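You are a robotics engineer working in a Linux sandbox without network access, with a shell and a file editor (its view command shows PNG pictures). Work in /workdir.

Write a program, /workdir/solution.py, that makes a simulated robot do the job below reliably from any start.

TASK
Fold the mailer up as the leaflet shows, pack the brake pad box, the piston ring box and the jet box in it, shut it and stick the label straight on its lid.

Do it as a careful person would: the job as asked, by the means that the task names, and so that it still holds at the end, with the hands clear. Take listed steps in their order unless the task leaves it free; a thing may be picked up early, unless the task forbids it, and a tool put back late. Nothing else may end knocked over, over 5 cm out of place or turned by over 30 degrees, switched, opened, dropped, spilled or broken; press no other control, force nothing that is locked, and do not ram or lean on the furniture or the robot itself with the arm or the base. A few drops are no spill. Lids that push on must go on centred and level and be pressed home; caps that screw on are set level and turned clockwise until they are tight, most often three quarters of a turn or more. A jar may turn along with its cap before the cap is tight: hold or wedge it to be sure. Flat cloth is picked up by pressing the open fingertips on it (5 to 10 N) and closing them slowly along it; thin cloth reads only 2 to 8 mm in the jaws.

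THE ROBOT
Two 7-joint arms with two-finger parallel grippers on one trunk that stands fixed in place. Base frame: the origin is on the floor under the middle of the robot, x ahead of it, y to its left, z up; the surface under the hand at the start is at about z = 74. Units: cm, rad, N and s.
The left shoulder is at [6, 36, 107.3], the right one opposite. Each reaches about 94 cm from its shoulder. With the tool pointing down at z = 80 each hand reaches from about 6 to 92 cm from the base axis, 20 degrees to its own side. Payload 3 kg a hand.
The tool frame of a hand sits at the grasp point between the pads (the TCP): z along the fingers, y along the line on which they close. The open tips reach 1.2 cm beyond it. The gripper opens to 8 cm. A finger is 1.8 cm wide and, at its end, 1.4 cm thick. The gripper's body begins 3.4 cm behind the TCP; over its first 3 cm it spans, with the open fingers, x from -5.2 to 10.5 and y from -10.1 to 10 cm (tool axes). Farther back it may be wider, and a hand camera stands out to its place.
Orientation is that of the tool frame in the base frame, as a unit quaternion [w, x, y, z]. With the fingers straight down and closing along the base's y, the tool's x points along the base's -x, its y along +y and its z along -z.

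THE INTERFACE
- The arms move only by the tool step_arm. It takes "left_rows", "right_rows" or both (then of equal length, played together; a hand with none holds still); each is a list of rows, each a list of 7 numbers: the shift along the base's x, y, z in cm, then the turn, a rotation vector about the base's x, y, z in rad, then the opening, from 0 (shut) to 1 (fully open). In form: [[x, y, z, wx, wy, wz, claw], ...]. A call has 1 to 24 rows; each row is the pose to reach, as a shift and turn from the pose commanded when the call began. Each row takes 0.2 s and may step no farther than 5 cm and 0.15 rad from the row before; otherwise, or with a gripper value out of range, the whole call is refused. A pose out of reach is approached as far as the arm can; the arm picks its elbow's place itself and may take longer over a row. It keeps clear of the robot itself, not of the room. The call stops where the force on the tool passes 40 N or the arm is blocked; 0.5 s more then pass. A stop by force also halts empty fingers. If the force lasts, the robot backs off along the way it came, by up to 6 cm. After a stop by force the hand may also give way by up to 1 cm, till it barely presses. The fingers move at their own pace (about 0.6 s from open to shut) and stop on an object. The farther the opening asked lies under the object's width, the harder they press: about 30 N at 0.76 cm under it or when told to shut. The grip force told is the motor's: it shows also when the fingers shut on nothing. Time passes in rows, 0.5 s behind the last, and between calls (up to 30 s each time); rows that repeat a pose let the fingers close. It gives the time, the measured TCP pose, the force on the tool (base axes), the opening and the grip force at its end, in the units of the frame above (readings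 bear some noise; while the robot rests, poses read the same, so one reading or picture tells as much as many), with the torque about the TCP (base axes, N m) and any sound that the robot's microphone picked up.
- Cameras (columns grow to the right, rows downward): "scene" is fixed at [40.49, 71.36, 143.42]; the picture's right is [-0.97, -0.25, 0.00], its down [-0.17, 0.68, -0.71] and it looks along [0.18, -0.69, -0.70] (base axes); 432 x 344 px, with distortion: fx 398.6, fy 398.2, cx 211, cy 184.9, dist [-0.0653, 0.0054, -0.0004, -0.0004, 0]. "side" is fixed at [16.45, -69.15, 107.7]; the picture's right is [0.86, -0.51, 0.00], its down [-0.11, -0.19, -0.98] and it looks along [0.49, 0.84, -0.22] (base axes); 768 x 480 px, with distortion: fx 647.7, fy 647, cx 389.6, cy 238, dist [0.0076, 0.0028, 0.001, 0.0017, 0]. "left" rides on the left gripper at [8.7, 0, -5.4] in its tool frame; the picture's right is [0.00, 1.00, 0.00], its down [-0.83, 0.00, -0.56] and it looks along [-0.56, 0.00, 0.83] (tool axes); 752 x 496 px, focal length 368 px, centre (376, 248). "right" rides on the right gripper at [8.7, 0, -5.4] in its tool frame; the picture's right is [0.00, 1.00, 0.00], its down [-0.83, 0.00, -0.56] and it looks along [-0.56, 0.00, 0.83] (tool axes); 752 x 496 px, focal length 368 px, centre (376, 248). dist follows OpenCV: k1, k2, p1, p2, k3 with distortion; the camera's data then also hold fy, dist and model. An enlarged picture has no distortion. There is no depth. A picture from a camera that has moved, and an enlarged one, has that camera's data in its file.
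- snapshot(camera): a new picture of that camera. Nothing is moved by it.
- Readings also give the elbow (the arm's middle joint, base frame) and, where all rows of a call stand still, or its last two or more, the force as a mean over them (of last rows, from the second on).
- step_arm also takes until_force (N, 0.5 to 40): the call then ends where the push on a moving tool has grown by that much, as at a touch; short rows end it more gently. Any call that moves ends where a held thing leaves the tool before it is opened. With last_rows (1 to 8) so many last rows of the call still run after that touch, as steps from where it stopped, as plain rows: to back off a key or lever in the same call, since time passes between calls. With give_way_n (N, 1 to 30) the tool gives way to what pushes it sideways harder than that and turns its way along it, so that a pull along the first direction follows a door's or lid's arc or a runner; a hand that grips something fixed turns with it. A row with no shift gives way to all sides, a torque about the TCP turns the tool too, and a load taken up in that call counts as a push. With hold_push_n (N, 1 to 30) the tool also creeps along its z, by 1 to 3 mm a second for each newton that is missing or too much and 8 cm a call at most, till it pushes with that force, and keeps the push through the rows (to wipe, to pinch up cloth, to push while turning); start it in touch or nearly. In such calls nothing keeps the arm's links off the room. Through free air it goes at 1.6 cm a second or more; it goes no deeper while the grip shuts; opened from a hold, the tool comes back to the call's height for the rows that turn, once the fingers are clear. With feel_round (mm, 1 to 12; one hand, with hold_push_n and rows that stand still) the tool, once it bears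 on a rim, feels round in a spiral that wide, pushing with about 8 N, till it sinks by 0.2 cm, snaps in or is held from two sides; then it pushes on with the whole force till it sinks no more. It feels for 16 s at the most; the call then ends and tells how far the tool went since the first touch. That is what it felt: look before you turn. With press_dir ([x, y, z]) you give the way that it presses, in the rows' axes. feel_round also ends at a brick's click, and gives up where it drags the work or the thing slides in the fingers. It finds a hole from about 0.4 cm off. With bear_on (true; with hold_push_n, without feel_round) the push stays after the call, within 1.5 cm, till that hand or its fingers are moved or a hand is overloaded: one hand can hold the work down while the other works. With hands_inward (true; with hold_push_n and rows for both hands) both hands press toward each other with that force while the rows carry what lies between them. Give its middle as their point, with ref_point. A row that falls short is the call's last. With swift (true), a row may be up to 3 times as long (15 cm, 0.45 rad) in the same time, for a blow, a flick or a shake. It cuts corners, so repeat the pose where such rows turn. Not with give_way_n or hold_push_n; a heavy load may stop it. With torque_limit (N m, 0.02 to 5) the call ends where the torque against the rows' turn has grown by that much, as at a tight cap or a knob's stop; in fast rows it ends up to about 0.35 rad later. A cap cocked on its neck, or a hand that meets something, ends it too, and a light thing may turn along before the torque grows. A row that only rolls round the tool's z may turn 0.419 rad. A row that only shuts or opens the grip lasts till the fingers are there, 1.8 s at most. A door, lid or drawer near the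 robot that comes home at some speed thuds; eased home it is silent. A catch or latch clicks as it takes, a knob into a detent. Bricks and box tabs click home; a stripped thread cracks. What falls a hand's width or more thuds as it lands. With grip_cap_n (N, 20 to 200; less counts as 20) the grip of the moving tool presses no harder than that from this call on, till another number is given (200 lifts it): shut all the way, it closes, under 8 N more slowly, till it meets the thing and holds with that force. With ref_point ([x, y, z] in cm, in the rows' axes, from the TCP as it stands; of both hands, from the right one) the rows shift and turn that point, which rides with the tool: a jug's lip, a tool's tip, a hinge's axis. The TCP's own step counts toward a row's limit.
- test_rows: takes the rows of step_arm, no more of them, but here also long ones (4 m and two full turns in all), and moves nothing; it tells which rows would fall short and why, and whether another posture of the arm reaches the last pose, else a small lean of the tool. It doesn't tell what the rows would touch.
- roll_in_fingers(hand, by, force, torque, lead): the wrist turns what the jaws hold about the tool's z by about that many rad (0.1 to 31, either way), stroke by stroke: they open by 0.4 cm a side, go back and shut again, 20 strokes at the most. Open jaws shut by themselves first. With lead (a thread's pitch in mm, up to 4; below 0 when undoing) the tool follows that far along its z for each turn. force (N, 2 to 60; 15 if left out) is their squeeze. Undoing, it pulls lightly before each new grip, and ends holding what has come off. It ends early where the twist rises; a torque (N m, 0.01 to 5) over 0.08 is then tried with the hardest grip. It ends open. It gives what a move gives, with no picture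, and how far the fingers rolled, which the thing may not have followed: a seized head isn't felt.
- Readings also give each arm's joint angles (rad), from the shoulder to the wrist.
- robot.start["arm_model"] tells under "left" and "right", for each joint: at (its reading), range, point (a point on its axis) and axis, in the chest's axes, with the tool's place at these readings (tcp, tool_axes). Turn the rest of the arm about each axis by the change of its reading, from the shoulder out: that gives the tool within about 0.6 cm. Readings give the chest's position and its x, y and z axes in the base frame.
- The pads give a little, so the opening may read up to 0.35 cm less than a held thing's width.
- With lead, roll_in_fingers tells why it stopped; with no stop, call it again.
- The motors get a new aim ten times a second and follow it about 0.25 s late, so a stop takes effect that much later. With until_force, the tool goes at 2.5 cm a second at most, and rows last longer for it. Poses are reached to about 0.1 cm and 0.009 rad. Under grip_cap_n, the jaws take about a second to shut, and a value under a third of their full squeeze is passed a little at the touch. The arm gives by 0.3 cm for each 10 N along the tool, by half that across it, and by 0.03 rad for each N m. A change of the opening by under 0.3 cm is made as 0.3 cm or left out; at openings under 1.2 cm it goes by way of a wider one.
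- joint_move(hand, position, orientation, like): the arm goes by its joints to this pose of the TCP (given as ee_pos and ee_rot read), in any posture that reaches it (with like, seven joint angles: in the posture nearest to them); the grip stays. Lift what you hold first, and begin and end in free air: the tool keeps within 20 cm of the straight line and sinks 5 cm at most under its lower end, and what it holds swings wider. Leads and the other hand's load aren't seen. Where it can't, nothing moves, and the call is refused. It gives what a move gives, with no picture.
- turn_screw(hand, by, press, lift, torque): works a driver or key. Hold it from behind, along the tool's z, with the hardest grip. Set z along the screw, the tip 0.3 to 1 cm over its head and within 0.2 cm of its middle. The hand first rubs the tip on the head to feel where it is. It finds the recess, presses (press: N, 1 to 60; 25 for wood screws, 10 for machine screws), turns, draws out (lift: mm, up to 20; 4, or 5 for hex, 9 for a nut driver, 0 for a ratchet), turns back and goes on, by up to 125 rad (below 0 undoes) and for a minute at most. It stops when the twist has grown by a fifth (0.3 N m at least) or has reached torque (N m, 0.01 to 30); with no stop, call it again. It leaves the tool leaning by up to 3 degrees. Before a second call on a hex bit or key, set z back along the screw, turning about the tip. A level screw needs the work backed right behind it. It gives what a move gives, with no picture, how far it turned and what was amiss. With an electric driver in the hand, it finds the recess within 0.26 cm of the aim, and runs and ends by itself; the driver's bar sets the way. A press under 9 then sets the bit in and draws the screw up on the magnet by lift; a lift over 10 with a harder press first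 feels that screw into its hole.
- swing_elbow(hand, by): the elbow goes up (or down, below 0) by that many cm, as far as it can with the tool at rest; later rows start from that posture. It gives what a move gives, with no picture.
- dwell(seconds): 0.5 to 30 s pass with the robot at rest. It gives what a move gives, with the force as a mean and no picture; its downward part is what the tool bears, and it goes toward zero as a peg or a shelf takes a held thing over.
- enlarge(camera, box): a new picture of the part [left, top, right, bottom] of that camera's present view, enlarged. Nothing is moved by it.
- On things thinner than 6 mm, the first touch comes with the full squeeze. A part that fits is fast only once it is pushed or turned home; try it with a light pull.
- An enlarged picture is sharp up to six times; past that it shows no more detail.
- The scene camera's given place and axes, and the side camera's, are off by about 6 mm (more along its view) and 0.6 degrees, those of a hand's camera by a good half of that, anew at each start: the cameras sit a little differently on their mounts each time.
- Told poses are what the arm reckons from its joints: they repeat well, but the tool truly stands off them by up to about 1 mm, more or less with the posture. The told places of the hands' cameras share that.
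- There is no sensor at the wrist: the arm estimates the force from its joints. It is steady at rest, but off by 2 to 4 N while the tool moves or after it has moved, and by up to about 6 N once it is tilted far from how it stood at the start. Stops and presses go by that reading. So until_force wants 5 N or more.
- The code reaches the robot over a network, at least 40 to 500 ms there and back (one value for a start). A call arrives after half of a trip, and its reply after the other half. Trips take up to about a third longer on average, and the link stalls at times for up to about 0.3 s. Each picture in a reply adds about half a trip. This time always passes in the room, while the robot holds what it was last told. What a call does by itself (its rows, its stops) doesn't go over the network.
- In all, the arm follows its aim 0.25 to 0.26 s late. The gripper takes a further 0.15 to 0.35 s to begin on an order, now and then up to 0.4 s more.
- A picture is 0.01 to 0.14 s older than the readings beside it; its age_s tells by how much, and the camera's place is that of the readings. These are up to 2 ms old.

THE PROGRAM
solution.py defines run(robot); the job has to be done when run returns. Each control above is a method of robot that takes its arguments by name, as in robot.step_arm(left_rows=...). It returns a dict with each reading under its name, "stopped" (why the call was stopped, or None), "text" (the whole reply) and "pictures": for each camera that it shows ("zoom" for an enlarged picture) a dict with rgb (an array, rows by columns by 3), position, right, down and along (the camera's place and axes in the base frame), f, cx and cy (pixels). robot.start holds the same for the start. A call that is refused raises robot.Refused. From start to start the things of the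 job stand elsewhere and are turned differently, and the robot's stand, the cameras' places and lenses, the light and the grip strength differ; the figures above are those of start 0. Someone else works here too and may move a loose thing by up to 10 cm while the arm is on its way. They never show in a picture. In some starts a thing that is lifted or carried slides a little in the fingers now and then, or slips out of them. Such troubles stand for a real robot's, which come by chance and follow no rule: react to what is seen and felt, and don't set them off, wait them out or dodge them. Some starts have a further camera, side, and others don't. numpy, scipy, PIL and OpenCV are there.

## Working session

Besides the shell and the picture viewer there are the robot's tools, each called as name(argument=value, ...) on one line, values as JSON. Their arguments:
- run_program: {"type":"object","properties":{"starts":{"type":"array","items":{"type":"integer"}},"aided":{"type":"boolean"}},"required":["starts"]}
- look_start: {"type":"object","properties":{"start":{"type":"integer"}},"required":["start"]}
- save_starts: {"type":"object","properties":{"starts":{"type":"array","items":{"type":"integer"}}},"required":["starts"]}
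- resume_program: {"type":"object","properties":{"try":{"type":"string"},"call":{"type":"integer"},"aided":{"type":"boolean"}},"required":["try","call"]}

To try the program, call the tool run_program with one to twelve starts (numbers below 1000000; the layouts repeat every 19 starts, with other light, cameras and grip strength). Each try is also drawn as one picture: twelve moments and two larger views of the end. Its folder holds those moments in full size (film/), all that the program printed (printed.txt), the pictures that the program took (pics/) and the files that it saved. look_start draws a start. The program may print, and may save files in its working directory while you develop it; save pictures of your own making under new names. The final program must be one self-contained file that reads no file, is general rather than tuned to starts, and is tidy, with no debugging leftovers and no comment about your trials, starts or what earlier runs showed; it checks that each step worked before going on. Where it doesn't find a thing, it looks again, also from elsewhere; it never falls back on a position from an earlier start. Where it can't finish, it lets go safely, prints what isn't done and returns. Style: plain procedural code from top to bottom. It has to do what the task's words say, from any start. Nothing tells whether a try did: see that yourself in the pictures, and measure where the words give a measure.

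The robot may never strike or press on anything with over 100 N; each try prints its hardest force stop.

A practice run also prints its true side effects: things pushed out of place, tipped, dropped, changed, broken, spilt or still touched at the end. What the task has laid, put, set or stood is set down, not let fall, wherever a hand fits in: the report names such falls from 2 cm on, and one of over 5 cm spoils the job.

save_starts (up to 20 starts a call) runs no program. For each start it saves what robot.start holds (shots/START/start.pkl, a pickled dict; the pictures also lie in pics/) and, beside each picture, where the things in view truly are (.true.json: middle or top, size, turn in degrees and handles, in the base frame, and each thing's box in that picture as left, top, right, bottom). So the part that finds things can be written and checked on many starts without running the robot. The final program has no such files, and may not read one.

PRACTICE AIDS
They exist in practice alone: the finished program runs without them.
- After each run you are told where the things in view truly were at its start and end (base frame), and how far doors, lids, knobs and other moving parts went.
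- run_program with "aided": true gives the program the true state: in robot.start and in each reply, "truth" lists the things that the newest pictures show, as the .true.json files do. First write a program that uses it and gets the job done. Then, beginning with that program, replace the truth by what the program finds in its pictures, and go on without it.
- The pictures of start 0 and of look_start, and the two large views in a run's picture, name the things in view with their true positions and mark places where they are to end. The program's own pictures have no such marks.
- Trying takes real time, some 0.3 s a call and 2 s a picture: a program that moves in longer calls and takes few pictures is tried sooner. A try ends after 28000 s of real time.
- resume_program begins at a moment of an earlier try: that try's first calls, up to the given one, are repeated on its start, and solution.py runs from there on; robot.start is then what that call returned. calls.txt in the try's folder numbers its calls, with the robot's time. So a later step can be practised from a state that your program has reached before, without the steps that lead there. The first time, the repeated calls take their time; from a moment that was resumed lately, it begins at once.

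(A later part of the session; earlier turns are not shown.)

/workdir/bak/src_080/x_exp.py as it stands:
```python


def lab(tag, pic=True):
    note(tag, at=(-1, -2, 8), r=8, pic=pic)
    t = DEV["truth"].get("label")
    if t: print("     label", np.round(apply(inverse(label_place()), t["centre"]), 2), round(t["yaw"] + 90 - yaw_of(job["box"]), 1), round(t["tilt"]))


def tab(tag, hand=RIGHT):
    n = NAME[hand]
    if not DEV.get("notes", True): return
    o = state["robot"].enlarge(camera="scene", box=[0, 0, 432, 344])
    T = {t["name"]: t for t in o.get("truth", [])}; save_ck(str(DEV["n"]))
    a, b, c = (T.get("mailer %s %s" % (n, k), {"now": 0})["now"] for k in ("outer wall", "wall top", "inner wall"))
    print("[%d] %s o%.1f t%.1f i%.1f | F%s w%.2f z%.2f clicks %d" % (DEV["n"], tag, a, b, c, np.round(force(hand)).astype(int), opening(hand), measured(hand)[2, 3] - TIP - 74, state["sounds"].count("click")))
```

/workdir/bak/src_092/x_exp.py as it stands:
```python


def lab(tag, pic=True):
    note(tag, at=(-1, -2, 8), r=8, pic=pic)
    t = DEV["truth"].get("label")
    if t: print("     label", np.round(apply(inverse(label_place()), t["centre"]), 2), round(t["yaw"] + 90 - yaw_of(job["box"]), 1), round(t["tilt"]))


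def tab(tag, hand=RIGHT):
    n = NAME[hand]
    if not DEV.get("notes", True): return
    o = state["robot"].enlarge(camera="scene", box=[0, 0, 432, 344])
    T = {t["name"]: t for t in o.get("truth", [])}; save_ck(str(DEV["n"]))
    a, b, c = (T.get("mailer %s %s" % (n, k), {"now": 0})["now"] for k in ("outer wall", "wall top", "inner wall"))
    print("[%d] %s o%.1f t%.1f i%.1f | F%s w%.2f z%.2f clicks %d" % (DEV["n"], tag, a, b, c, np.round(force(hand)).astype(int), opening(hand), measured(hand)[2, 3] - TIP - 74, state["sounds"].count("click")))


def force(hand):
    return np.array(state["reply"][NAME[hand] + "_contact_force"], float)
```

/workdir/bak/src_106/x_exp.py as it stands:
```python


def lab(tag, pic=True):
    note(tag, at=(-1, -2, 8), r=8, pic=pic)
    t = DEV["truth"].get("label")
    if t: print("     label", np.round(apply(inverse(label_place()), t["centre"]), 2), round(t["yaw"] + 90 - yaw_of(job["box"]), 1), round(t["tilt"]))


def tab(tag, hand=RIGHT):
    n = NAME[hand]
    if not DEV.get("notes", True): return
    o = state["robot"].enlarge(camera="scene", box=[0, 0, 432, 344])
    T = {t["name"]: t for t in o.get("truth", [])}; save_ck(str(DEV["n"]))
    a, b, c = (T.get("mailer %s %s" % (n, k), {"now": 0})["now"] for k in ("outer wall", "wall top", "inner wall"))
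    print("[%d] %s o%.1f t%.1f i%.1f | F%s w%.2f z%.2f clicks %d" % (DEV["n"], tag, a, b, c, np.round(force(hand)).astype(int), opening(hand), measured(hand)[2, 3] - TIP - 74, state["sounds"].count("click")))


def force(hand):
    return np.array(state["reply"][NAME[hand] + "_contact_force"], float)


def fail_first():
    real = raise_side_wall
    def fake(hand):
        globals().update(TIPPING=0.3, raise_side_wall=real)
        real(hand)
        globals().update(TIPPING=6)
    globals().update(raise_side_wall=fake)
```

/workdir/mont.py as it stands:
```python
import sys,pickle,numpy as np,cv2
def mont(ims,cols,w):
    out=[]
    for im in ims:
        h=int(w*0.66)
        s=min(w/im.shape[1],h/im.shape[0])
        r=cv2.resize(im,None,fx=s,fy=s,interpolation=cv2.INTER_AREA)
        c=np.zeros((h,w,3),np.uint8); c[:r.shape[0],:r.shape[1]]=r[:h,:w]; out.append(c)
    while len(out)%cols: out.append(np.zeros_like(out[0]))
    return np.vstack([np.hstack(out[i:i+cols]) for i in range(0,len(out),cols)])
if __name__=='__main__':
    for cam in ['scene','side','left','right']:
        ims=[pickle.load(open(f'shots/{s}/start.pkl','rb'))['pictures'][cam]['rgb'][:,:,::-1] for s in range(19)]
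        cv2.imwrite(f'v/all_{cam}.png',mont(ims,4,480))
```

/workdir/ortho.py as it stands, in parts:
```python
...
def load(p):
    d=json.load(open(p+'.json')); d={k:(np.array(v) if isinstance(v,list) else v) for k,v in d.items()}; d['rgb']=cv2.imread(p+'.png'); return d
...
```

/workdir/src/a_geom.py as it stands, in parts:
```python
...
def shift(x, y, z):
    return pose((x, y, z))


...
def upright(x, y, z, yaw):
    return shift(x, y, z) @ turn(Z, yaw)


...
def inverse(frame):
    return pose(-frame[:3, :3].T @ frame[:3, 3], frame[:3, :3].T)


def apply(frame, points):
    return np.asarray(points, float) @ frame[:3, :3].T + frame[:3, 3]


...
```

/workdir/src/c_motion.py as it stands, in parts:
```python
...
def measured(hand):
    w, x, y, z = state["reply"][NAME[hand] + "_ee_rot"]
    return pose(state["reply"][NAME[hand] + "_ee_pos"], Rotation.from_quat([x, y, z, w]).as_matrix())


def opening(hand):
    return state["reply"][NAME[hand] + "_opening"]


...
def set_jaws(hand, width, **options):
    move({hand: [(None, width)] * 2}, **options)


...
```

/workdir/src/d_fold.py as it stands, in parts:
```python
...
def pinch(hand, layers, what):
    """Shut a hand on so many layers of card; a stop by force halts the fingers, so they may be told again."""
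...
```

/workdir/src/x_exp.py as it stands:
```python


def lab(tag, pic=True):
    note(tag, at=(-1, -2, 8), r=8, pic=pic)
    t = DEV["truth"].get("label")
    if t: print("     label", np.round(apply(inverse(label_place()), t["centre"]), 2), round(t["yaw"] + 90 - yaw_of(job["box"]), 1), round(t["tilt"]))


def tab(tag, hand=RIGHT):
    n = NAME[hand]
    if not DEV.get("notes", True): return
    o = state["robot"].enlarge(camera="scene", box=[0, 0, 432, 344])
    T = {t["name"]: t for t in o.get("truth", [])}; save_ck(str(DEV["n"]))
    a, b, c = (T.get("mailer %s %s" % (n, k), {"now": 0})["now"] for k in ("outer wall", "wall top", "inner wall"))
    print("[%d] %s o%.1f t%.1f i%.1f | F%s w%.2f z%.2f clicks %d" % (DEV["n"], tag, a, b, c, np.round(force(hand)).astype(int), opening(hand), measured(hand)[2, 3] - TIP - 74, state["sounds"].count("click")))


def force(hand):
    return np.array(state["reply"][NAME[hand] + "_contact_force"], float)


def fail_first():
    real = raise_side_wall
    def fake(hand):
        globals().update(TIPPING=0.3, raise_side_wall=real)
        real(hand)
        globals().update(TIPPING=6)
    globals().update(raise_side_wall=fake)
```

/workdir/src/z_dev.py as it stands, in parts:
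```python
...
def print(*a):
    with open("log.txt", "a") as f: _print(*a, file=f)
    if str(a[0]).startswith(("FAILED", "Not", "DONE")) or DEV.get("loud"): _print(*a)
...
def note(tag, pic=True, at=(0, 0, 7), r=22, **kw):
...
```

resume_program(try="108_start146", call=312, aided=true)

```text
start 146: the program ran to its end; ended at 764 s after 4 calls; force stops 1, the hardest at 43 N; side effects: none; picture: runs/111_start146/film.png
truly, at the start (base frame, cm): mailer middle [44.4, -2.0, 74.1], turned -108.0 degrees; brake pad box middle [61.9, 22.3, 74.9], turned -104.0 degrees; mailer inside top [44.8, -2.1, 74.3], turned -108.0 degrees; piston ring box middle [74.5, 12.7, 74.8], turned 131.0 degrees; jet box middle [65.7, 13.8, 74.8], turned -81.0 degrees; label middle [58.7, -30.8, 81.5], turned -75.0 degrees; label feeder middle [62.6, -29.7, 77.7], turned -75.0 degrees; mailer right lid wing middle [59.2, -18.8, 74.1], turned to 0.0 degrees (shut 90.0, open 0.0); mailer tuck flap middle [71.4, -10.8, 74.1], turned to -0.0 degrees (shut 90.0, open 0.0); mailer left inner wall middle [51.0, 18.1, 74.1], turned to 0.0 degrees (shut 90.0, open 0.0); mailer lid middle [62.7, -8.0, 74.1], turned to -0.0 degrees (shut 90.0, open 0.0); mailer right back ear middle [49.7, -16.6, 74.1], turned to 0.0 degrees (shut 90.0, open 0.0); mailer left wall top middle [49.8, 14.4, 74.1], turned to 0.0 degrees (shut 90.0, open 0.0); mailer left back ear middle [57.3, 6.7, 74.1], turned to 0.0 degrees (shut 90.0, open 0.0); mailer left outer wall middle [48.6, 10.8, 74.1], turned to 0.0 degrees (shut 90.0, open 0.0); mailer back wall middle [53.7, -5.0, 74.1], turned to -0.0 degrees (shut 90.0, open 0.0)
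truly, at the end (base frame, cm): mailer middle [38.4, -10.6, 74.1], turned -89.0 degrees; brake pad box middle [38.7, -7.0, 75.2], turned -89.0 degrees; mailer inside top [38.8, -10.6, 74.3], turned -89.0 degrees; piston ring box middle [40.8, -13.7, 75.1], turned 91.0 degrees; jet box middle [36.5, 2.7, 74.8], turned 0.0 degrees; label middle [58.7, -30.8, 81.5], turned -75.0 degrees; mailer left wall top middle [38.2, -1.1, 81.3], turned to 88.9 degrees (shut 90.0, open 0.0); mailer left front ear middle [34.9, -1.2, 77.6], turned to 90.0 degrees (shut 90.0, open 0.0); mailer left inner wall middle [38.2, -1.5, 77.8], turned to 90.5 degrees (shut 90.0, open 0.0); mailer left outer wall middle [38.2, -0.8, 77.7], turned to 89.6 degrees (shut 90.0, open 0.0); mailer left lid wing middle [44.6, 0.8, 87.3], turned to -0.9 degrees (shut 90.0, open 0.0); mailer left back ear middle [41.7, -1.1, 77.6], turned to 90.0 degrees (shut 90.0, open 0.0); mailer front wall middle [32.3, -10.7, 77.7], turned to 90.1 degrees (shut 90.0, open 0.0); mailer lid middle [44.8, -10.5, 87.2], turned to -0.9 degrees (shut 90.0, open 0.0); mailer back wall middle [44.6, -10.5, 77.7], turned to 89.4 degrees (shut 90.0, open 0.0); mailer tuck flap middle [45.0, -10.5, 96.4], turned to 0.0 degrees (shut 90.0, open 0.0)
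truly, parts that move: mailer right lid wing turns from 90 (shut) to 0 (open) degrees: 0 at the start, -5.5 to 0.4 on the way, -0.7 at the end; mailer tuck flap turns from 90 (shut) to 0 (open) degrees: -0 at the start, -0 to 0.1 on the way, 0 at the end; mailer left inner wall turns from 90 (shut) to 0 (open) degrees: 0 at the start, 0 to 109.2 on the way, 90.5 at the end; mailer lid turns from 90 (shut) to 0 (open) degrees: -0 at the start, -7.4 to 2.9 on the way, -0.9 at the end; mailer right back ear turns from 90 (shut) to 0 (open) degrees: 0 at the start, 0 to 172 on the way, 89.7 at the end; mailer left wall top turns from 90 (shut) to 0 (open) degrees: 0 at the start, -0.3 to 99 on the way, 88.9 at the end; mailer left back ear turns from 90 (shut) to 0 (open) degrees: 0 at the start, 0 to 172 on the way, 90 at the end; mailer left outer wall turns from 90 (shut) to 0 (open) degrees: 0 at the start, -0.3 to 90.6 on the way, 89.6 at the end
clock: 762.1 | left_ee_pos: [36.02, -2.23, 85.48] | left_contact_force: [0.0, -1.3, 0.4] | left_opening: 4.56 | left_finger_force: 0.0 | left_joint angles: [0.686, 0.201, 0.213, 2.524, 0.192, 0.305, 0.731] | right_ee_pos: [36.63, -37.57, 108.06] | right_contact_force: [0.8, 1.3, -0.6] | right_opening: 7.98 | right_finger_force: 0.0 | right_joint angles: [-0.024, -0.801, -0.024, 2.749, -0.019, 1.19, -1.614] | left joints allow a turn about the tool's z of: [5.236, -1.571] | stops so far: 1, the hardest at 43 N | stopped in row 4 (left hand): the held thing left the tool; the commanded pose is now the measured one
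```

```bash
cd /workdir && python3 - <<'E'
s=open('src/x_exp.py').read()
s=s[:s.index('def fail_first')]
s+='''def adopt(rj=None, lj=None):
    pins.clear()
    for hand in (LEFT, RIGHT):
        aim[hand], jaws[hand] = measured(hand), min(8.0, opening(hand))
    if rj is not None: jaws[RIGHT] = rj
    if lj is not None: jaws[LEFT] = lj
    for cam in ("scene", "left"):
        T = {t["name"]: t for t in state["robot"].snapshot(camera=cam).get("truth", [])}
        if "mailer" in T: break
    m = T["mailer"]; job["box"] = upright(*m["centre"][:2], 74.0, m["yaw"] + 90)
    note("adopted")


def snag1():
    set_jaws(RIGHT, 1.0); note("1.0", at=(-6, -7, 7), r=12)
    pinch(RIGHT, 1, "x")
    go({RIGHT: [(None, 0.8)] * 3}); note("0.8", at=(-6, -7, 7), r=12)
    go({RIGHT: [(None, 1.5)] * 3}); note("1.5", at=(-6, -7, 7), r=12)
    go({RIGHT: [(None, 4)] * 3}); note("4", at=(-6, -7, 7), r=12)
    go({RIGHT: shift(0, 0, 1) @ aim[RIGHT]}); note("up1", at=(-6, -7, 7), r=12)
    go({RIGHT: shift(0, 0, 1) @ aim[RIGHT]}); note("up2", at=(-6, -7, 7), r=12)
    go({RIGHT: shift(0, 0, 2) @ aim[RIGHT]}); note("up4", at=(-6, -7, 7), r=12)
'''
open('src/x_exp.py','w').write(s)
E
ls runs/106_start113/ | grep -v -E "ck_[0-9]"; cat lg.sh; python3 build.py "adopt(0);snag1" 106_start113 fold_side_wallLEFT1
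```

```text
calls.txt
ck_fail_first.pkl
ck_fail_first2.pkl
ck_fold_side_wallLEFT1.pkl
ck_fold_side_wallRIGHT2.pkl
ck_hold_front_wallRIGHT.pkl
ck_release_back_wallLEFT.pkl
ck_slide_back.pkl
film
film.png
joints.txt
log.txt
m0.jpg
m1.jpg
pics
printed.txt
solution.py
#!/bin/bash
# lg.sh RUN [n] : last lines of each start's log
for d in runs/$1_start*; do echo "== $d"; grep -v "blank:\|survey\|\] label:\|hover\|chosen\|opened\|\] fit\|pressed:" $d/log.txt | cut -c1-${3:-170} | tail -${2:-5}; done
resume 106_start113 call 345
```

resume_program(try="108_start151", call=235, aided=true)

```text
start 151: the program ran to its end; ended at 627 s after 19 calls; force stops 0; side effects: none; picture: runs/112_start151/film.png
truly, at the start (base frame, cm): mailer middle [36.3, -1.9, 74.1], turned -100.0 degrees; brake pad box middle [52.8, 22.4, 74.9], turned -3.0 degrees; mailer inside top [36.7, -1.9, 74.3], turned -100.0 degrees; piston ring box middle [65.9, 21.7, 74.8], turned -139.0 degrees; jet box middle [59.7, 13.0, 74.8], turned -101.0 degrees; label middle [51.9, -28.8, 81.5], turned -112.0 degrees; mailer right lid wing middle [53.3, -16.4, 74.1], turned to 0.0 degrees (shut 90.0, open 0.0); mailer right back ear middle [43.6, -15.6, 74.1], turned to 0.0 degrees (shut 90.0, open 0.0); label feeder middle [55.6, -30.3, 77.7], turned -112.0 degrees; mailer lid middle [55.2, -5.2, 74.1], turned to -0.0 degrees (shut 90.0, open 0.0); mailer back wall middle [45.9, -3.6, 74.1], turned to -0.0 degrees (shut 90.0, open 0.0); mailer right outer wall middle [34.0, -15.1, 74.1], turned to 0.0 degrees (shut 90.0, open 0.0); mailer right wall top middle [33.3, -18.9, 74.1], turned to 0.0 degrees (shut 90.0, open 0.0); mailer tuck flap middle [64.3, -6.8, 74.1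], turned to -0.0 degrees (shut 90.0, open 0.0); mailer right inner wall middle [32.6, -22.7, 74.1], turned to 0.0 degrees (shut 90.0, open 0.0); mailer left inner wall middle [39.9, 18.9, 74.1], turned to 0.0 degrees (shut 90.0, open 0.0)
truly, at the end (base frame, cm): mailer middle [38.4, -9.8, 74.1], turned -86.0 degrees; brake pad box middle [52.8, 22.4, 74.9], turned -3.0 degrees; mailer inside top [38.8, -9.7, 74.3], turned -86.0 degrees; piston ring box middle [65.9, 21.7, 74.8], turned -139.0 degrees; jet box middle [59.7, 13.0, 74.8], turned -101.0 degrees; label middle [51.9, -28.8, 81.5], turned -112.0 degrees; mailer right wall top middle [39.0, -19.3, 81.3], turned to 89.1 degrees (shut 90.0, open 0.0); mailer right front ear middle [35.6, -19.4, 77.6], turned to 89.9 degrees (shut 90.0, open 0.0); mailer right inner wall middle [39.0, -18.9, 77.8], turned to 90.3 degrees (shut 90.0, open 0.0); mailer right outer wall middle [39.0, -19.6, 77.7], turned to 89.6 degrees (shut 90.0, open 0.0); mailer front wall middle [32.3, -10.1, 77.7], turned to 90.1 degrees (shut 90.0, open 0.0); mailer right back ear middle [42.4, -19.0, 77.6], turned to 89.6 degrees (shut 90.0, open 0.0); mailer right lid wing middle [45.4, -20.7, 87.3], turned to -0.8 degrees (shut 90.0, open 0.0); mailer lid middle [44.7, -9.4, 87.2], turned to -0.2 degrees (shut 90.0, open 0.0); mailer back wall middle [44.6, -9.4, 77.7], turned to 89.6 degrees (shut 90.0, open 0.0); mailer left wall top middle [37.8, -0.3, 81.3], turned to 89.4 degrees (shut 90.0, open 0.0)
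truly, parts that move: mailer right lid wing turns from 90 (shut) to 0 (open) degrees: 0 at the start, -5.4 to 0.1 on the way, -0.8 at the end; mailer right back ear turns from 90 (shut) to 0 (open) degrees: 0 at the start, 0 to 172 on the way, 89.6 at the end; mailer lid turns from 90 (shut) to 0 (open) degrees: -0 at the start, -7.8 to 2.9 on the way, -0.2 at the end; mailer back wall turns from 90 (shut) to 0 (open) degrees: -0 at the start, -0 to 133.6 on the way, 89.6 at the end; mailer right outer wall turns from 90 (shut) to 0 (open) degrees: 0 at the start, -0.7 to 90.5 on the way, 89.6 at the end; mailer right wall top turns from 90 (shut) to 0 (open) degrees: 0 at the start, -0.3 to 99.1 on the way, 89.1 at the end; mailer tuck flap turns from 90 (shut) to 0 (open) degrees: -0 at the start, -0 to 0.1 on the way, 0 at the end; mailer right inner wall turns from 90 (shut) to 0 (open) degrees: 0 at the start, 0 to 110 on the way, 90.3 at the end
DONE 364
```

```bash
cd /workdir && cat runs/112_start151/log.txt | cut -c1-220
```

```text
[348] adopted: B=90 Ri=90 Rt=89 M=[-0.   0.   0.2  0.   0. ] | L[1 0 1] 7.96 R[1 0 0] 0.26
[350] 1.0: B=90 Ri=90 Rt=89 M=[0.2 0.1 0.2 0.  0. ] | L[1 0 1] 7.96 R[ 0  1 -1] 0.91
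[352] pinch x: B=90 Ri=90 Rt=89 M=[-0.   0.   0.2  0.   0. ] | L[1 0 1] 7.96 R[0 0 0] 0.26
[354] 0.8: B=90 Ri=90 Rt=89 M=[-0.3  0.   0.1  1.   0. ] | L[1 0 1] 7.96 R[ 0  0 -1] 0.91
[356] 1.5: B=90 Ri=90 Rt=89 M=[-0.3  0.   0.1  1.   0. ] | L[1 0 1] 7.96 R[ 0  0 -1] 1.51
[358] 4: B=90 Ri=90 Rt=89 M=[-0.3  0.   0.1  1.   0. ] | L[1 0 1] 7.96 R[ 0  0 -1] 4.00
[360] up1: B=90 Ri=90 Rt=89 M=[-0.3  0.   0.1  1.   0. ] | L[-1  1  3] 7.96 R[3 1 0] 4.00
[362] up2: B=90 Ri=90 Rt=89 M=[-0.3  0.   0.1  1.   0. ] | L[0 0 2] 7.96 R[2 1 0] 4.00
[364] up4: B=90 Lt=89 Ri=90 Rt=89 M=[-0.3  0.   0.1  1.   0. ] | L[0 1 1] 7.96 R[-1  0  0] 4.00
DONE 364
```

```bash
cd /workdir && cat >> src/x_exp.py <<'E'


def snag2():
    def keep(tag):
        note(tag, pic=False)
        p = state["robot"].snapshot(camera="right")["pictures"]["right"]
        pickle.dump((p, job["box"], dict(mount)), open("s_%s.pkl" % tag, "wb"))
    keep("a")
    go({RIGHT: [(None, 1.5), (None, 4), (None, 4)]}); keep("b")
    for k in range(3):
        go({RIGHT: [(None, 1.3)] * 3})
        pinch(RIGHT, 1, "x"); keep("c%d" % k)
        go({RIGHT: [(None, 1.5), (None, 4), (None, 4)]}); keep("d%d" % k)
E
python3 build.py "adopt(0);snag2" 106_start113 fold_side_wallLEFT1; cat src/b_vision.py | sed -n 1,140p
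```

```text
resume 106_start113 call 345


# ---------------------------------------------------------------- pictures

FINGER_ROW = 0.68
MOUNT_ERROR = vec(0.3, 0.3, 0.3, 0.006, 0.006, 0.006)
mount = {LEFT: np.zeros(6), RIGHT: np.zeros(6)}


def make_view(hand, picture):
    axes = np.stack([picture["right"], picture["down"], picture["along"]], 1).astype(float)
    rgb = np.asarray(picture["rgb"], np.float32)
    return {"hand": hand, "told": pose(picture["position"], axes), "f": picture["f"],
            "centre": vec(picture["cx"], picture["cy"]) - 0.5, "rgb": rgb,
            "light": cv2.GaussianBlur(rgb @ np.float32([0.5, 0.4, 0.1]), (0, 0), 0.8) + 12}


def camera_pose(view, correction=None):
    correction = mount[view["hand"]] if correction is None else correction
    return view["told"] @ pose(correction[:3], cv2.Rodrigues(correction[3:])[0])


def project(view, points, correction=None):
    local = apply(inverse(camera_pose(view, correction)), points)
    return view["centre"] + view["f"] * local[..., :2] / np.maximum(local[..., 2:], 1e-3)


def in_sight(view, pixels, margin=3):
    """Which pixels lie in the picture and above the hand's own fingers."""
    rows, columns = view["light"].shape
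    return ((pixels[..., 0] > margin) & (pixels[..., 0] < columns - 1 - margin)
            & (pixels[..., 1] > margin) & (pixels[..., 1] < rows * FINGER_ROW))


def sample(image, pixels):
    pixels = np.asarray(pixels, np.float32)
    return cv2.remap(image, pixels[..., 0], pixels[..., 1], cv2.INTER_LINEAR, borderMode=cv2.BORDER_REPLICATE)


def plan_view(view, layer, frame, xs, ys):
    """The picture laid out on a plane, rows along its x, and the part that was in sight."""
    grid = np.stack([*np.meshgrid(xs, ys, indexing="ij"), np.zeros((len(xs), len(ys)))], -1)
    pixels = project(view, apply(frame, grid))
    return sample(view[layer], pixels), in_sight(view, pixels)


def find_steps(view, pixels, normals, reach, either_way):
    """For each point, the way along its normal to the clearest step down in light, and that step."""
    offsets = np.arange(-reach - 1, reach + 1.01, 0.5)
    profile = sample(view["light"], pixels[:, None] + offsets[:, None] * normals[:, None])
    drop = (profile[:, :-4] - profile[:, 4:]) / profile.mean(1, keepdims=True)
    drop = np.where(either_way[:, None], np.abs(drop), drop)
    offsets = offsets[2:-2]
    best = (drop * (1 - 0.5 * (offsets / reach) ** 2)).argmax(1).clip(1, len(offsets) - 2)
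    low, peak, high = (drop[np.arange(len(best)), best + k] for k in (-1, 0, 1))
    fine = (0.5 * (low - high) / np.minimum(low - 2 * peak + high, -1e-6)).clip(-1, 1)
    return offsets[best] + 0.5 * fine, peak


def fit_edges(views, model, guess, spread, reaches=(12, 8, 5, 3, 2), step=0.12):
    """Fit numbers to the edges in pictures.

    model(numbers, view) gives pixels on the edges, pixels a little farther along them, and which
    of them may be darker inside than outside. Returns the numbers and the share of edges found.
    """
    guess, spread = np.array(guess, float), np.array(spread, float)
    numbers, share = guess.copy(), 0.0
    for reach in reaches:
        slopes, misses, weights = [], [], []
        for view in views:
            pixels, ahead, either_way = model(numbers, view)
            keep = in_sight(view, pixels, reach)
            if not keep.any():
                continue
            along = (ahead - pixels)[keep]
            normals = along[:, ::-1] * (-1, 1) / (np.linalg.norm(along, axis=1, keepdims=True) + 1e-9)
            miss, drop = find_steps(view, pixels[keep], normals, reach, either_way[keep])
            nudged = [model(numbers + 0.01 * nudge, view)[0] - pixels for nudge in np.diag(spread)]
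            slopes.append(np.stack([100 * (n[keep] * normals).sum(1) for n in nudged], 1))
            misses.append(miss)
            weights.append(np.clip(drop / step, 0, 1) ** 2)
        if not slopes:
            return numbers, 0.0
        slope, miss, weight = np.vstack(slopes), np.concatenate(misses), np.concatenate(weights)
        change, rest = np.zeros(len(guess)), miss
        for scale in (reach, reach / 2, reach / 3, reach / 4):
            trust = 0.5 * weight / (1 + (rest / scale) ** 2) ** 2
            change = np.linalg.solve(slope.T @ (slope * trust[:, None]) + np.eye(len(guess)),
                                     slope.T @ (trust * miss) - (numbers - guess) / spread)
            rest = miss - slope @ change
        numbers = numbers + change * spread
        share = float(np.mean((np.abs(rest) < 1.2) & (weight > 0.5)))
    return numbers, share


def outline_pixels(view, frame, outline, correction=None):
    """An outline of card as the camera sees it: where a cut edge faces the camera, the middle of it."""
    points, ways = outline
    eye = apply(inverse(frame), view["told"][:3, 3])
    facing = (np.cross(ways, Z) * (eye - points)).sum(1) > 0
    points = points - np.outer(facing, Z) * np.minimum(points[:, 2:], CARD) / 2
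    return (project(view, apply(frame, points), correction), project(view, apply(frame, points + 0.1 * ways), correction),
            np.zeros(len(points), bool))


def search_outline(views, outline, level, window, cell, yaws):
    """Slide and turn the outline of a light shape over the pictures; the best place and its score."""
    points, ways = outline
    xs, ys = (np.arange(low, high, cell) for low, high in window)
    slope, count = np.zeros((2, len(xs), len(ys))), np.full((len(xs), len(ys)), 1e-6)
    for view in views:
        light, seen = plan_view(view, "light", shift(0, 0, level + points[0, 2]), xs, ys)
        gradient = np.array(np.gradient(cv2.GaussianBlur(np.log(light), (0, 0), 1.5)))
        slope += seen * gradient / (np.hypot(*gradient) + 0.04)
        count += seen
    slope /= count
    best, radius = (-1.0, None), int(np.linalg.norm(points, axis=1).max() / cell) + 1
    for yaw in yaws:
        cells = np.round(apply(turn(Z, yaw), points)[:, :2] / cell).astype(int)
        inward = apply(turn(Z, yaw + 90), ways)
        score = 0
        for axis in (0, 1):
            kernel = np.zeros((2 * radius + 1, 2 * radius + 1))
            np.add.at(kernel, (radius - cells[:, 0], radius - cells[:, 1]), inward[:, axis] / len(points))
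            score = score + fftconvolve(slope[axis], kernel, "same")
        i, j = np.unravel_index(score.argmax(), score.shape)
        if score[i, j] > best[0]:
            best = (score[i, j], upright(xs[i], ys[j], level, yaw))
    return best[1], best[0]


def fit_flat(views, frame, outline, reaches=(16, 12, 8, 5, 3, 2), glare=0.001):
    """Fit the place of a thing to the outline of parts that lie flat; with glare it may look that much larger."""
    def model(n, view):
        return outline_pixels(view, frame @ upright(n[0], n[1], 0, n[2]), (outline[0] * (1 + n[3]), outline[1]))

    n, share = fit_edges(views, model, (0, 0, 0, 0), (3, 3, 6, glare), reaches)
    return frame @ upright(n[0], n[1], 0, n[2]), share
```

resume_program(try="108_start151", call=235, aided=true)

```text
start 151: the program ran to its end; ended at 636 s after 32 calls; force stops 0; side effects: none; picture: runs/113_start151/film.png
truly, at the start (base frame, cm): mailer middle [36.3, -1.9, 74.1], turned -100.0 degrees; brake pad box middle [52.8, 22.4, 74.9], turned -3.0 degrees; mailer inside top [36.7, -1.9, 74.3], turned -100.0 degrees; piston ring box middle [65.9, 21.7, 74.8], turned -139.0 degrees; jet box middle [59.7, 13.0, 74.8], turned -101.0 degrees; label middle [51.9, -28.8, 81.5], turned -112.0 degrees; mailer right lid wing middle [53.3, -16.4, 74.1], turned to 0.0 degrees (shut 90.0, open 0.0); mailer right back ear middle [43.6, -15.6, 74.1], turned to 0.0 degrees (shut 90.0, open 0.0); label feeder middle [55.6, -30.3, 77.7], turned -112.0 degrees; mailer lid middle [55.2, -5.2, 74.1], turned to -0.0 degrees (shut 90.0, open 0.0); mailer back wall middle [45.9, -3.6, 74.1], turned to -0.0 degrees (shut 90.0, open 0.0); mailer right outer wall middle [34.0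, -15.1, 74.1], turned to 0.0 degrees (shut 90.0, open 0.0); mailer right wall top middle [33.3, -18.9, 74.1], turned to 0.0 degrees (shut 90.0, open 0.0); mailer tuck flap middle [64.3, -6.8, 74.1], turned to -0.0 degrees (shut 90.0, open 0.0); mailer right inner wall middle [32.6, -22.7, 74.1], turned to 0.0 degrees (shut 90.0, open 0.0); mailer left inner wall middle [39.9, 18.9, 74.1], turned to 0.0 degrees (shut 90.0, open 0.0)
truly, at the end (base frame, cm): mailer middle [38.7, -9.7, 74.1], turned -87.0 degrees; brake pad box middle [52.8, 22.4, 74.9], turned -3.0 degrees; mailer inside top [39.1, -9.7, 74.3], turned -87.0 degrees; piston ring box middle [65.9, 21.7, 74.8], turned -139.0 degrees; jet box middle [59.7, 13.0, 74.8], turned -101.0 degrees; label middle [51.9, -28.8, 81.5], turned -112.0 degrees; mailer right wall top middle [39.3, -19.2, 81.3], turned to 89.1 degrees (shut 90.0, open 0.0); mailer right inner wall middle [39.3, -18.8, 77.8], turned to 90.4 degrees (shut 90.0, open 0.0); mailer right outer wall middle [39.3, -19.6, 77.7], turned to 89.6 degrees (shut 90.0, open 0.0); mailer front wall middle [32.6, -10.1, 77.7], turned to 90.4 degrees (shut 90.0, open 0.0); mailer right back ear middle [42.7, -19.0, 77.6], turned to 89.6 degrees (shut 90.0, open 0.0); mailer back wall middle [44.9, -9.4, 77.7], turned to 89.8 degrees (shut 90.0, open 0.0); mailer right lid wing middle [45.7, -20.7, 87.3], turned to -0.8 degrees (shut 90.0, open 0.0); mailer lid middle [45.0, -9.3, 87.2], turned to -0.3 degrees (shut 90.0, open 0.0); mailer left inner wall middle [38.2, -0.6, 77.8], turned to 90.1 degrees (shut 90.0, open 0.0); mailer left wall top middle [38.2, -0.2, 81.3], turned to 89.3 degrees (shut 90.0, open 0.0)
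truly, parts that move: mailer right lid wing turns from 90 (shut) to 0 (open) degrees: 0 at the start, -0.8 to 0 on the way, -0.8 at the end; mailer right back ear turns from 90 (shut) to 0 (open) degrees: 0 at the start, 0 to 89.6 on the way, 89.6 at the end; mailer lid turns from 90 (shut) to 0 (open) degrees: -0 at the start, -0.8 to -0 on the way, -0.3 at the end; mailer back wall turns from 90 (shut) to 0 (open) degrees: -0 at the start, -0 to 89.8 on the way, 89.8 at the end; mailer right outer wall turns from 90 (shut) to 0 (open) degrees: 0 at the start, 0 to 89.6 on the way, 89.6 at the end; mailer right wall top turns from 90 (shut) to 0 (open) degrees: 0 at the start, 0 to 89.1 on the way, 89.1 at the end; mailer tuck flap turns from 90 (shut) to 0 (open) degrees: -0 at the start, -0 to -0 on the way, -0 at the end; mailer right inner wall turns from 90 (shut) to 0 (open) degrees: 0 at the start, 0 to 90.4 on the way, 90.4 at the end
DONE 377
```

```bash
cd /workdir && cat runs/113_start151/log.txt | cut -c1-220
```

```text
[348] adopted: B=90 Li=90 Lt=89 Ri=90 Rt=89 M=[-0.   0.   0.2  0.   0. ] | L[1 0 1] 7.96 R[1 0 0] 0.26
[349] a: B=90 Li=90 Lt=89 Ri=90 Rt=89 M=[-0.   0.   0.2  0.   0. ] | L[1 0 1] 7.96 R[1 0 0] 0.26
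[352] b: B=90 Li=90 Lt=89 Ri=90 Rt=89 M=[-0.   0.   0.1  0.   0. ] | L[1 0 1] 7.96 R[1 0 0] 3.95
[356] pinch x: B=90 F=91 Li=90 Lt=89 Ri=90 Rt=89 M=[0.  0.1 0.2 0.  0. ] | L[1 0 1] 7.96 R[1 0 0] 0.26
[357] c0: B=90 F=91 Li=90 Lt=89 Ri=90 Rt=89 M=[0.  0.1 0.2 0.  0. ] | L[1 0 1] 7.96 R[1 0 0] 0.26
[360] d0: B=90 F=91 Li=90 Lt=89 Ri=90 Rt=89 M=[1.7 0.1 0.2 0.  0. ] | L[1 0 1] 7.96 R[1 0 0] 3.95
[364] pinch x: B=90 Li=90 Lt=89 Ri=90 Rt=89 M=[0.  0.1 0.2 0.  0. ] | L[1 0 1] 7.96 R[ 1 -1  0] 0.29
[365] c1: B=90 Li=90 Lt=89 Ri=90 Rt=89 M=[0.  0.1 0.2 0.  0. ] | L[1 0 1] 7.96 R[ 1 -1  0] 0.29
[368] d1: B=90 Li=90 Lt=89 Ri=90 Rt=89 M=[0.  0.1 0.1 0.  0. ] | L[1 0 1] 7.96 R[ 0 -1  0] 3.98
[372] pinch x: B=90 Li=90 Lt=89 Ri=90 Rt=89 M=[0.  0.1 0.2 0.  0. ] | L[1 0 1] 7.96 R[ 0 -1  0] 0.26
[373] c2: B=90 Li=90 Lt=89 Ri=90 Rt=89 M=[0.  0.1 0.2 0.  0. ] | L[1 0 1] 7.96 R[ 0 -1  0] 0.26
[376] d2: B=90 Li=90 Lt=89 Ri=90 Rt=89 M=[0.  0.1 0.1 0.  0. ] | L[1 0 1] 7.96 R[0 0 0] 3.95
DONE 377
```

```bash
cd /workdir && cat >> src/x_exp.py <<'E'


def truth_x():
    T = {t["name"]: t for t in state["robot"].enlarge(camera="scene", box=[100, 100, 330, 300]).get("truth", [])}
    if "mailer" not in T: T = {t["name"]: t for t in state["robot"].snapshot(camera="left").get("truth", [])}
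    return apply(inverse(job["box"]), T["mailer"]["centre"])[0]


def snag3(n=12, variants=(0, 1, 2)):
    for v in variants:
        out = []
        for k in range(n):
            if v == 1:
                set_jaws(RIGHT, 0, grip_cap_n=20); go({RIGHT: [(None, 0)] * 5})
            w = opening(RIGHT), state["reply"]["right_finger_force"]
            if v == 2: go({RIGHT: [(None, 4)] * 5})
            else: go({RIGHT: [(None, 1.5), (None, 4), (None, 4)]})
            out.append("%.1f" % truth_x())
            go({RIGHT: [(None, 1.3)] * 3})
            pinch(RIGHT, 1, "x")
        print("variant", v, w, *out)
E
python3 build.py "adopt(0);snag3" 106_start113 fold_side_wallLEFT1 '{"notes":False}'
```

```text
resume 106_start113 call 345
```

resume_program(try="108_start151", call=235, aided=true)

```text
start 151: the program ran to its end; ended at 850 s after 170 calls; force stops 0; side effects: parcel front is still touched; picture: runs/114_start151/film.png
truly, at the start (base frame, cm): mailer middle [36.3, -1.9, 74.1], turned -100.0 degrees; brake pad box middle [52.8, 22.4, 74.9], turned -3.0 degrees; mailer inside top [36.7, -1.9, 74.3], turned -100.0 degrees; piston ring box middle [65.9, 21.7, 74.8], turned -139.0 degrees; jet box middle [59.7, 13.0, 74.8], turned -101.0 degrees; label middle [51.9, -28.8, 81.5], turned -112.0 degrees; mailer right lid wing middle [53.3, -16.4, 74.1], turned to 0.0 degrees (shut 90.0, open 0.0); mailer right back ear middle [43.6, -15.6, 74.1], turned to 0.0 degrees (shut 90.0, open 0.0); label feeder middle [55.6, -30.3, 77.7], turned -112.0 degrees; mailer lid middle [55.2, -5.2, 74.1], turned to -0.0 degrees (shut 90.0, open 0.0); mailer back wall middle [45.9, -3.6, 74.1], turned to -0.0 degrees (shut 90.0, open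 0.0); mailer right outer wall middle [34.0, -15.1, 74.1], turned to 0.0 degrees (shut 90.0, open 0.0); mailer right wall top middle [33.3, -18.9, 74.1], turned to 0.0 degrees (shut 90.0, open 0.0); mailer tuck flap middle [64.3, -6.8, 74.1], turned to -0.0 degrees (shut 90.0, open 0.0); mailer right inner wall middle [32.6, -22.7, 74.1], turned to 0.0 degrees (shut 90.0, open 0.0); mailer left inner wall middle [39.9, 18.9, 74.1], turned to 0.0 degrees (shut 90.0, open 0.0)
truly, at the end (base frame, cm): mailer middle [38.7, -10.1, 74.2], turned -87.0 degrees; brake pad box middle [52.8, 22.4, 74.9], turned -3.0 degrees; mailer inside top [39.1, -10.0, 74.3], turned -87.0 degrees; piston ring box middle [65.9, 21.7, 74.8], turned -139.0 degrees; jet box middle [59.7, 13.0, 74.8], turned -101.0 degrees; label middle [51.9, -28.8, 81.5], turned -112.0 degrees; mailer right inner wall middle [39.2, -19.2, 77.8], turned to 90.6 degrees (shut 90.0, open 0.0); mailer right wall top middle [39.2, -19.6, 81.3], turned to 88.8 degrees (shut 90.0, open 0.0); mailer front wall middle [32.5, -10.4, 77.7], turned to 90.4 degrees (shut 90.0, open 0.0); mailer right outer wall middle [39.2, -19.9, 77.7], turned to 89.6 degrees (shut 90.0, open 0.0); mailer right back ear middle [42.6, -19.4, 77.6], turned to 89.6 degrees (shut 90.0, open 0.0); mailer back wall middle [44.8, -9.7, 77.7], turned to 90.0 degrees (shut 90.0, open 0.0); mailer right lid wing middle [45.5, -21.1, 87.3], turned to -0.7 degrees (shut 90.0, open 0.0); mailer lid middle [44.8, -9.7, 87.2], turned to 0.0 degrees (shut 90.0, open 0.0); mailer left inner wall middle [38.2, -0.9, 77.8], turned to 90.3 degrees (shut 90.0, open 0.0); mailer left wall top middle [38.1, -0.6, 81.3], turned to 89.1 degrees (shut 90.0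, open 0.0)
truly, parts that move: mailer right lid wing turns from 90 (shut) to 0 (open) degrees: 0 at the start, -0.8 to 0 on the way, -0.7 at the end; mailer right back ear turns from 90 (shut) to 0 (open) degrees: 0 at the start, 0 to 89.6 on the way, 89.6 at the end; mailer lid turns from 90 (shut) to 0 (open) degrees: -0 at the start, -0.8 to 0.3 on the way, 0 at the end; mailer back wall turns from 90 (shut) to 0 (open) degrees: -0 at the start, -0 to 90 on the way, 90 at the end; mailer right outer wall turns from 90 (shut) to 0 (open) degrees: 0 at the start, 0 to 89.6 on the way, 89.6 at the end; mailer right wall top turns from 90 (shut) to 0 (open) degrees: 0 at the start, 0 to 89.1 on the way, 88.8 at the end; mailer tuck flap turns from 90 (shut) to 0 (open) degrees: -0 at the start, -0 to -0 on the way, -0 at the end; mailer right inner wall turns from 90 (shut) to 0 (open) degrees: 0 at the start, 0 to 90.6 on the way, 90.6 at the end
DONE 515
```

```bash
cd /workdir && cat runs/114_start151/log.txt | cut -c1-220
```

```text
variant 0 (0.26, 40.1) 1.7 -0.8 1.8 0.0 0.0 -0.5 -0.0 1.7 0.0 1.7 -1.2 0.5
variant 1 (0.29, 19.7) -0.0 -0.0 -0.0 -0.1 0.9 -0.0 -0.0 -0.0 -0.0 -0.0 -0.0 -0.1
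variant 2 (0.29, 40.0) -0.1 1.7 -1.8 0.1 -0.1 -0.1 -0.1 -0.1 -0.1 -0.1 -0.1 -0.1
DONE 515
```

```bash
cd /workdir && python3 - <<'E'
from mont import *
ims=[]
for t in ('c0','d0','d1'):
    p,box,mt=pickle.load(open(f'runs/113_start151/s_{t}.pkl','rb'))
    im=np.ascontiguousarray(p['rgb'][:,:,::-1]); cv2.putText(im,t,(5,35),0,1.3,(0,255,255),2); ims.append(im)
cv2.imwrite('v/a.png',mont(ims,3,500))
E
grep -n "^def \|^[A-Z_]* =" src/b_vision.py src/b_vision2.py | sed -n 12,60p; grep -n "def find_mailer" -A28 src/b_vision2.py; grep -n "grip_cap\|pinch(" src/[c-h]*.py; cat src/g_label.py
```

```text
src/b_vision.py:106:def search_outline(views, outline, level, window, cell, yaws):
src/b_vision.py:132:def fit_flat(views, frame, outline, reaches=(16, 12, 8, 5, 3, 2), glare=0.001):
src/b_vision.py:141:def calibrate(views, frame):
src/b_vision.py:152:def find_table_edge(views, frame):
src/b_vision2.py:3:CARTONS = {"brake pad box": (7.8, 5.0, 1.8), "piston ring box": (5.2, 5.2, 1.6), "jet box": (4.2, 6.6, 1.7)}
src/b_vision2.py:4:LABEL = (8.5, 6.0, 0.0)
src/b_vision2.py:5:FEEDER_TOP = 7.5
src/b_vision2.py:8:def corners(size):
src/b_vision2.py:13:def on_level(view, pixels, height):
src/b_vision2.py:21:def colours(view, wood):
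src/b_vision2.py:27:def wood_colour(view):
src/b_vision2.py:37:def disc(pixels):
src/b_vision2.py:41:def colour_mask(view, name, scale):
src/b_vision2.py:52:def fit_block(view, blob, size, level):
src/b_vision2.py:68:def find_block(view, name, size, level, wanted=lambda place: True):
src/b_vision2.py:89:LABEL_OUTLINE = edge_points([corners(LABEL)[[0, 1, 2, 3, 0], :2]], 0.0, 0.25)
src/b_vision2.py:92:def find_label(view, level, window, yaws=range(-60, 61, 4)):
src/b_vision2.py:99:RIM = 7.45
src/b_vision2.py:100:RIM_OUTLINE = edge_points([corners((12.1, 0.9, 0))[[0, 1, 2, 3, 0], :2] + (0, 9.53 * side) for side in (LEFT, RIGHT)], RIM, 0.4)
src/b_vision2.py:101:FOOT_OUTLINE = edge_points([np.array([(-HALF_DEPTH - 0.15, 9.5), (-HALF_DEPTH - 0.15, -9.5)])], 0.1)
src/b_vision2.py:104:def fit_mailer(view, frame):
src/b_vision2.py:116:def find_mailer(view, frame, reach):
116:def find_mailer(view, frame, reach):
117-    """Search for the folded mailer within this reach of where it was."""
118-    window = [(middle - reach - 14, middle + reach + 14) for middle in frame[:2, 3]]
119-    found, _ = search_outline([view], RIM_OUTLINE, frame[2, 3], window, 0.15, yaw_of(frame) + np.arange(-8, 9, 2) * reach / 3)
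120-    return fit_mailer(view, found)
src/d_fold.py:108:def pinch(hand, layers, what):
src/d_fold.py:111:        set_jaws(hand, 0, grip_cap_n=200)
src/d_fold.py:227:    pinch(hand, 1, "the front wall")
src/d_fold.py:347:    pinch(hand, 2, "a front ear")
src/d_fold.py:398:    pinch(hand, 2, "a back ear")
src/d_fold.py:563:        pinch(-hand, layers, "the mailer")
src/d_fold.py:575:    pinch(hand, 1, "the front wall")
src/e_pack.py:212:        set_jaws(LEFT, 0, grip_cap_n=20)
src/f_shut.py:29:    pinch(hand, 1, "the tuck flap")
src/f_shut.py:82:    pinch(RIGHT, 2, "a wing")


# ---------------------------------------------------------------- the label

PINCH, LABEL_BEND = 1.5, 2.83


def label_grip(tip, width, pitch):
    """The right hand pointing along the label and down by pitch, with its lower pad's end at this point."""
    return tool(tip, (cos(pitch), 0, -sin(pitch)), -Y) @ shift(0, -width / 2, -TIP)


def holds_label():
    return opening(RIGHT) > 0.01


def peel_label():
    """Get a finger under the label's free end, bend that end up, pinch it, and peel the label off."""
    def at(x, z, width):
        return job["label"] @ label_grip(vec(x - LABEL[0] / 2, 0, z), width, 70), width

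    def bent(angle, width):
        return at(LABEL_BEND * (1 - cos(angle)) + PINCH * cos(70), LABEL_BEND * sin(angle) - PINCH * sin(70), width)

    above, under = [at(-1, 8, 8), at(-1, 1, 8)], [at(-1, -2.0, 8), at(0.45, -2.0, 8)]
    if not (move({RIGHT: above}, step=2.5) and move({RIGHT: under}, step=0.6)):
        leave(RIGHT, (-1, 0, 8))
        return False
    go({RIGHT: [bent(angle, 8) for angle in range(0, 61, 10)]}, step=0.25)
    note("label bent", at=apply(inverse(job["box"]), job["label"][:3, 3]), r=9)
    go({RIGHT: [bent(60, width) for width in np.arange(7.5, -0.1, -0.5)] + [bent(60, 0)] * 2})
    note("label pinched", at=apply(inverse(job["box"]), job["label"][:3, 3]), r=9)
    go({RIGHT: at(3.2, 4.8, 0)}, step=0.3)
    go({RIGHT: at(4.0, 12.0, 0)}, step=1.0)
    note("label lifted", at=apply(inverse(job["box"]), job["label"][:3, 3]) + (0, 0, 5), r=12)
    return holds_label()


def take_label():
    for _ in range(3):
        locate_label()
        if peel_label():
            return
    raise Failed("the label did not come off its feeder")


def label_place():
    return in_box(shift(0.1, -2, 7.15))


def on_label(x):
    """The left hand with the far edges of its fingertips on the label, leaning away from the right hand."""
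    return label_place() @ tool((x - 0.7, 0, 0.2), (-sin(15), 0, -cos(15)), X + 0.2 * Y) @ shift(0, 0, -TIP)


def over_lid(x, z, width=0, pitch=30):
    """The right hand with the label, this far from its place on the lid."""
    return label_place() @ label_grip(vec(x + PINCH - LABEL[0] / 2, 0, z), width, pitch), width


def lay_label():
    """Lay the label's far end on the lid, pin it there and draw the sticky finger out from under its near end."""
    go({RIGHT: [over_lid(1.2, 12, pitch=70), over_lid(1.2, 9), over_lid(1.2, 6)]}, step=2.5)
    lab("label over")
    if not holds_label():
        raise Failed("the label slipped out of the fingers")
    spot = on_label(2.2)
    above = [(in_box(tool((10, 14, 22), -Z, X + Y)), 1.5), shift(0, 0, 8) @ spot @ shift(3, 0, 0)]
    for farther in (0.3, 1.0, 1.5):
        go({RIGHT: [over_lid(1.2, 4.0), over_lid(farther + 0.4, 2.9), over_lid(farther, 1.6)]}, step=0.35)
        go({LEFT: above + [shift(0, 0, 2.5) @ spot]})
        press_down(LEFT, spot, 10)
        lab("label pinned")
        go({RIGHT: [over_lid(farther, 1.6, width) for width in (0.5, 1, 1.5, 2, 2, 2)]})
        go({RIGHT: over_lid(-1.5, 1.6, 2)}, step=0.15)
        go({RIGHT: over_lid(-4, 1.6, 2)}, step=0.4)
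        lab("label left")
        leave(LEFT, (0, 0, 2))
        go({LEFT: above[::-1] + [park(LEFT)]})
        go({RIGHT: over_lid(-4, 4, 2)}, step=1.0)
        go({RIGHT: [over_lid(-4, 4, width) for width in (1.5, 1, 0.5, 0, 0, 0)]})
        if not holds_label():
            go({RIGHT: [over_lid(-4, 10, 2), over_lid(-2, 14, 2, 70)]})
            travel(RIGHT, *park(RIGHT))
            return
    raise Failed("the label stayed on the finger")


def press_label():
    """Press the label on all over, from its far end to its near end."""
    for x in (2.9, 0, -2.9):
        for width in (0, 2.8):
            spot = label_place() @ tool((x, 0, TIP + 0.03 * x), -Z, -X)
            go({LEFT: [(shift(0, 0, 2.5 if x < 2 or width else 8) @ spot, width)] * 3})
            press_down(LEFT, spot, 10)
            wait(1)
            note("pressed", pic=False)
            leave(LEFT, (0, 0, 2.5))


def check_label():
    go({LEFT: (shift(0, 0, 8) @ aim[LEFT], 8)})
    view = look_into_mailer(LEFT)
    go({LEFT: park(LEFT)})
    frame, share = find_label(view, TABLE + 7.2, [(middle - 14, middle + 14) for middle in job["box"][:2, 3]])
    off = inverse(label_place()) @ frame
    note("label on lid", at=(0, -2, 8), r=12, xy=off[:2, 3], yaw=yaw_of(off), share=share)
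    if share < 0.6 or np.linalg.norm(off[:2, 3]) > 1.5 or abs(yaw_of(off)) > 4:
        raise Failed("the label does not lie straight in its place")
```

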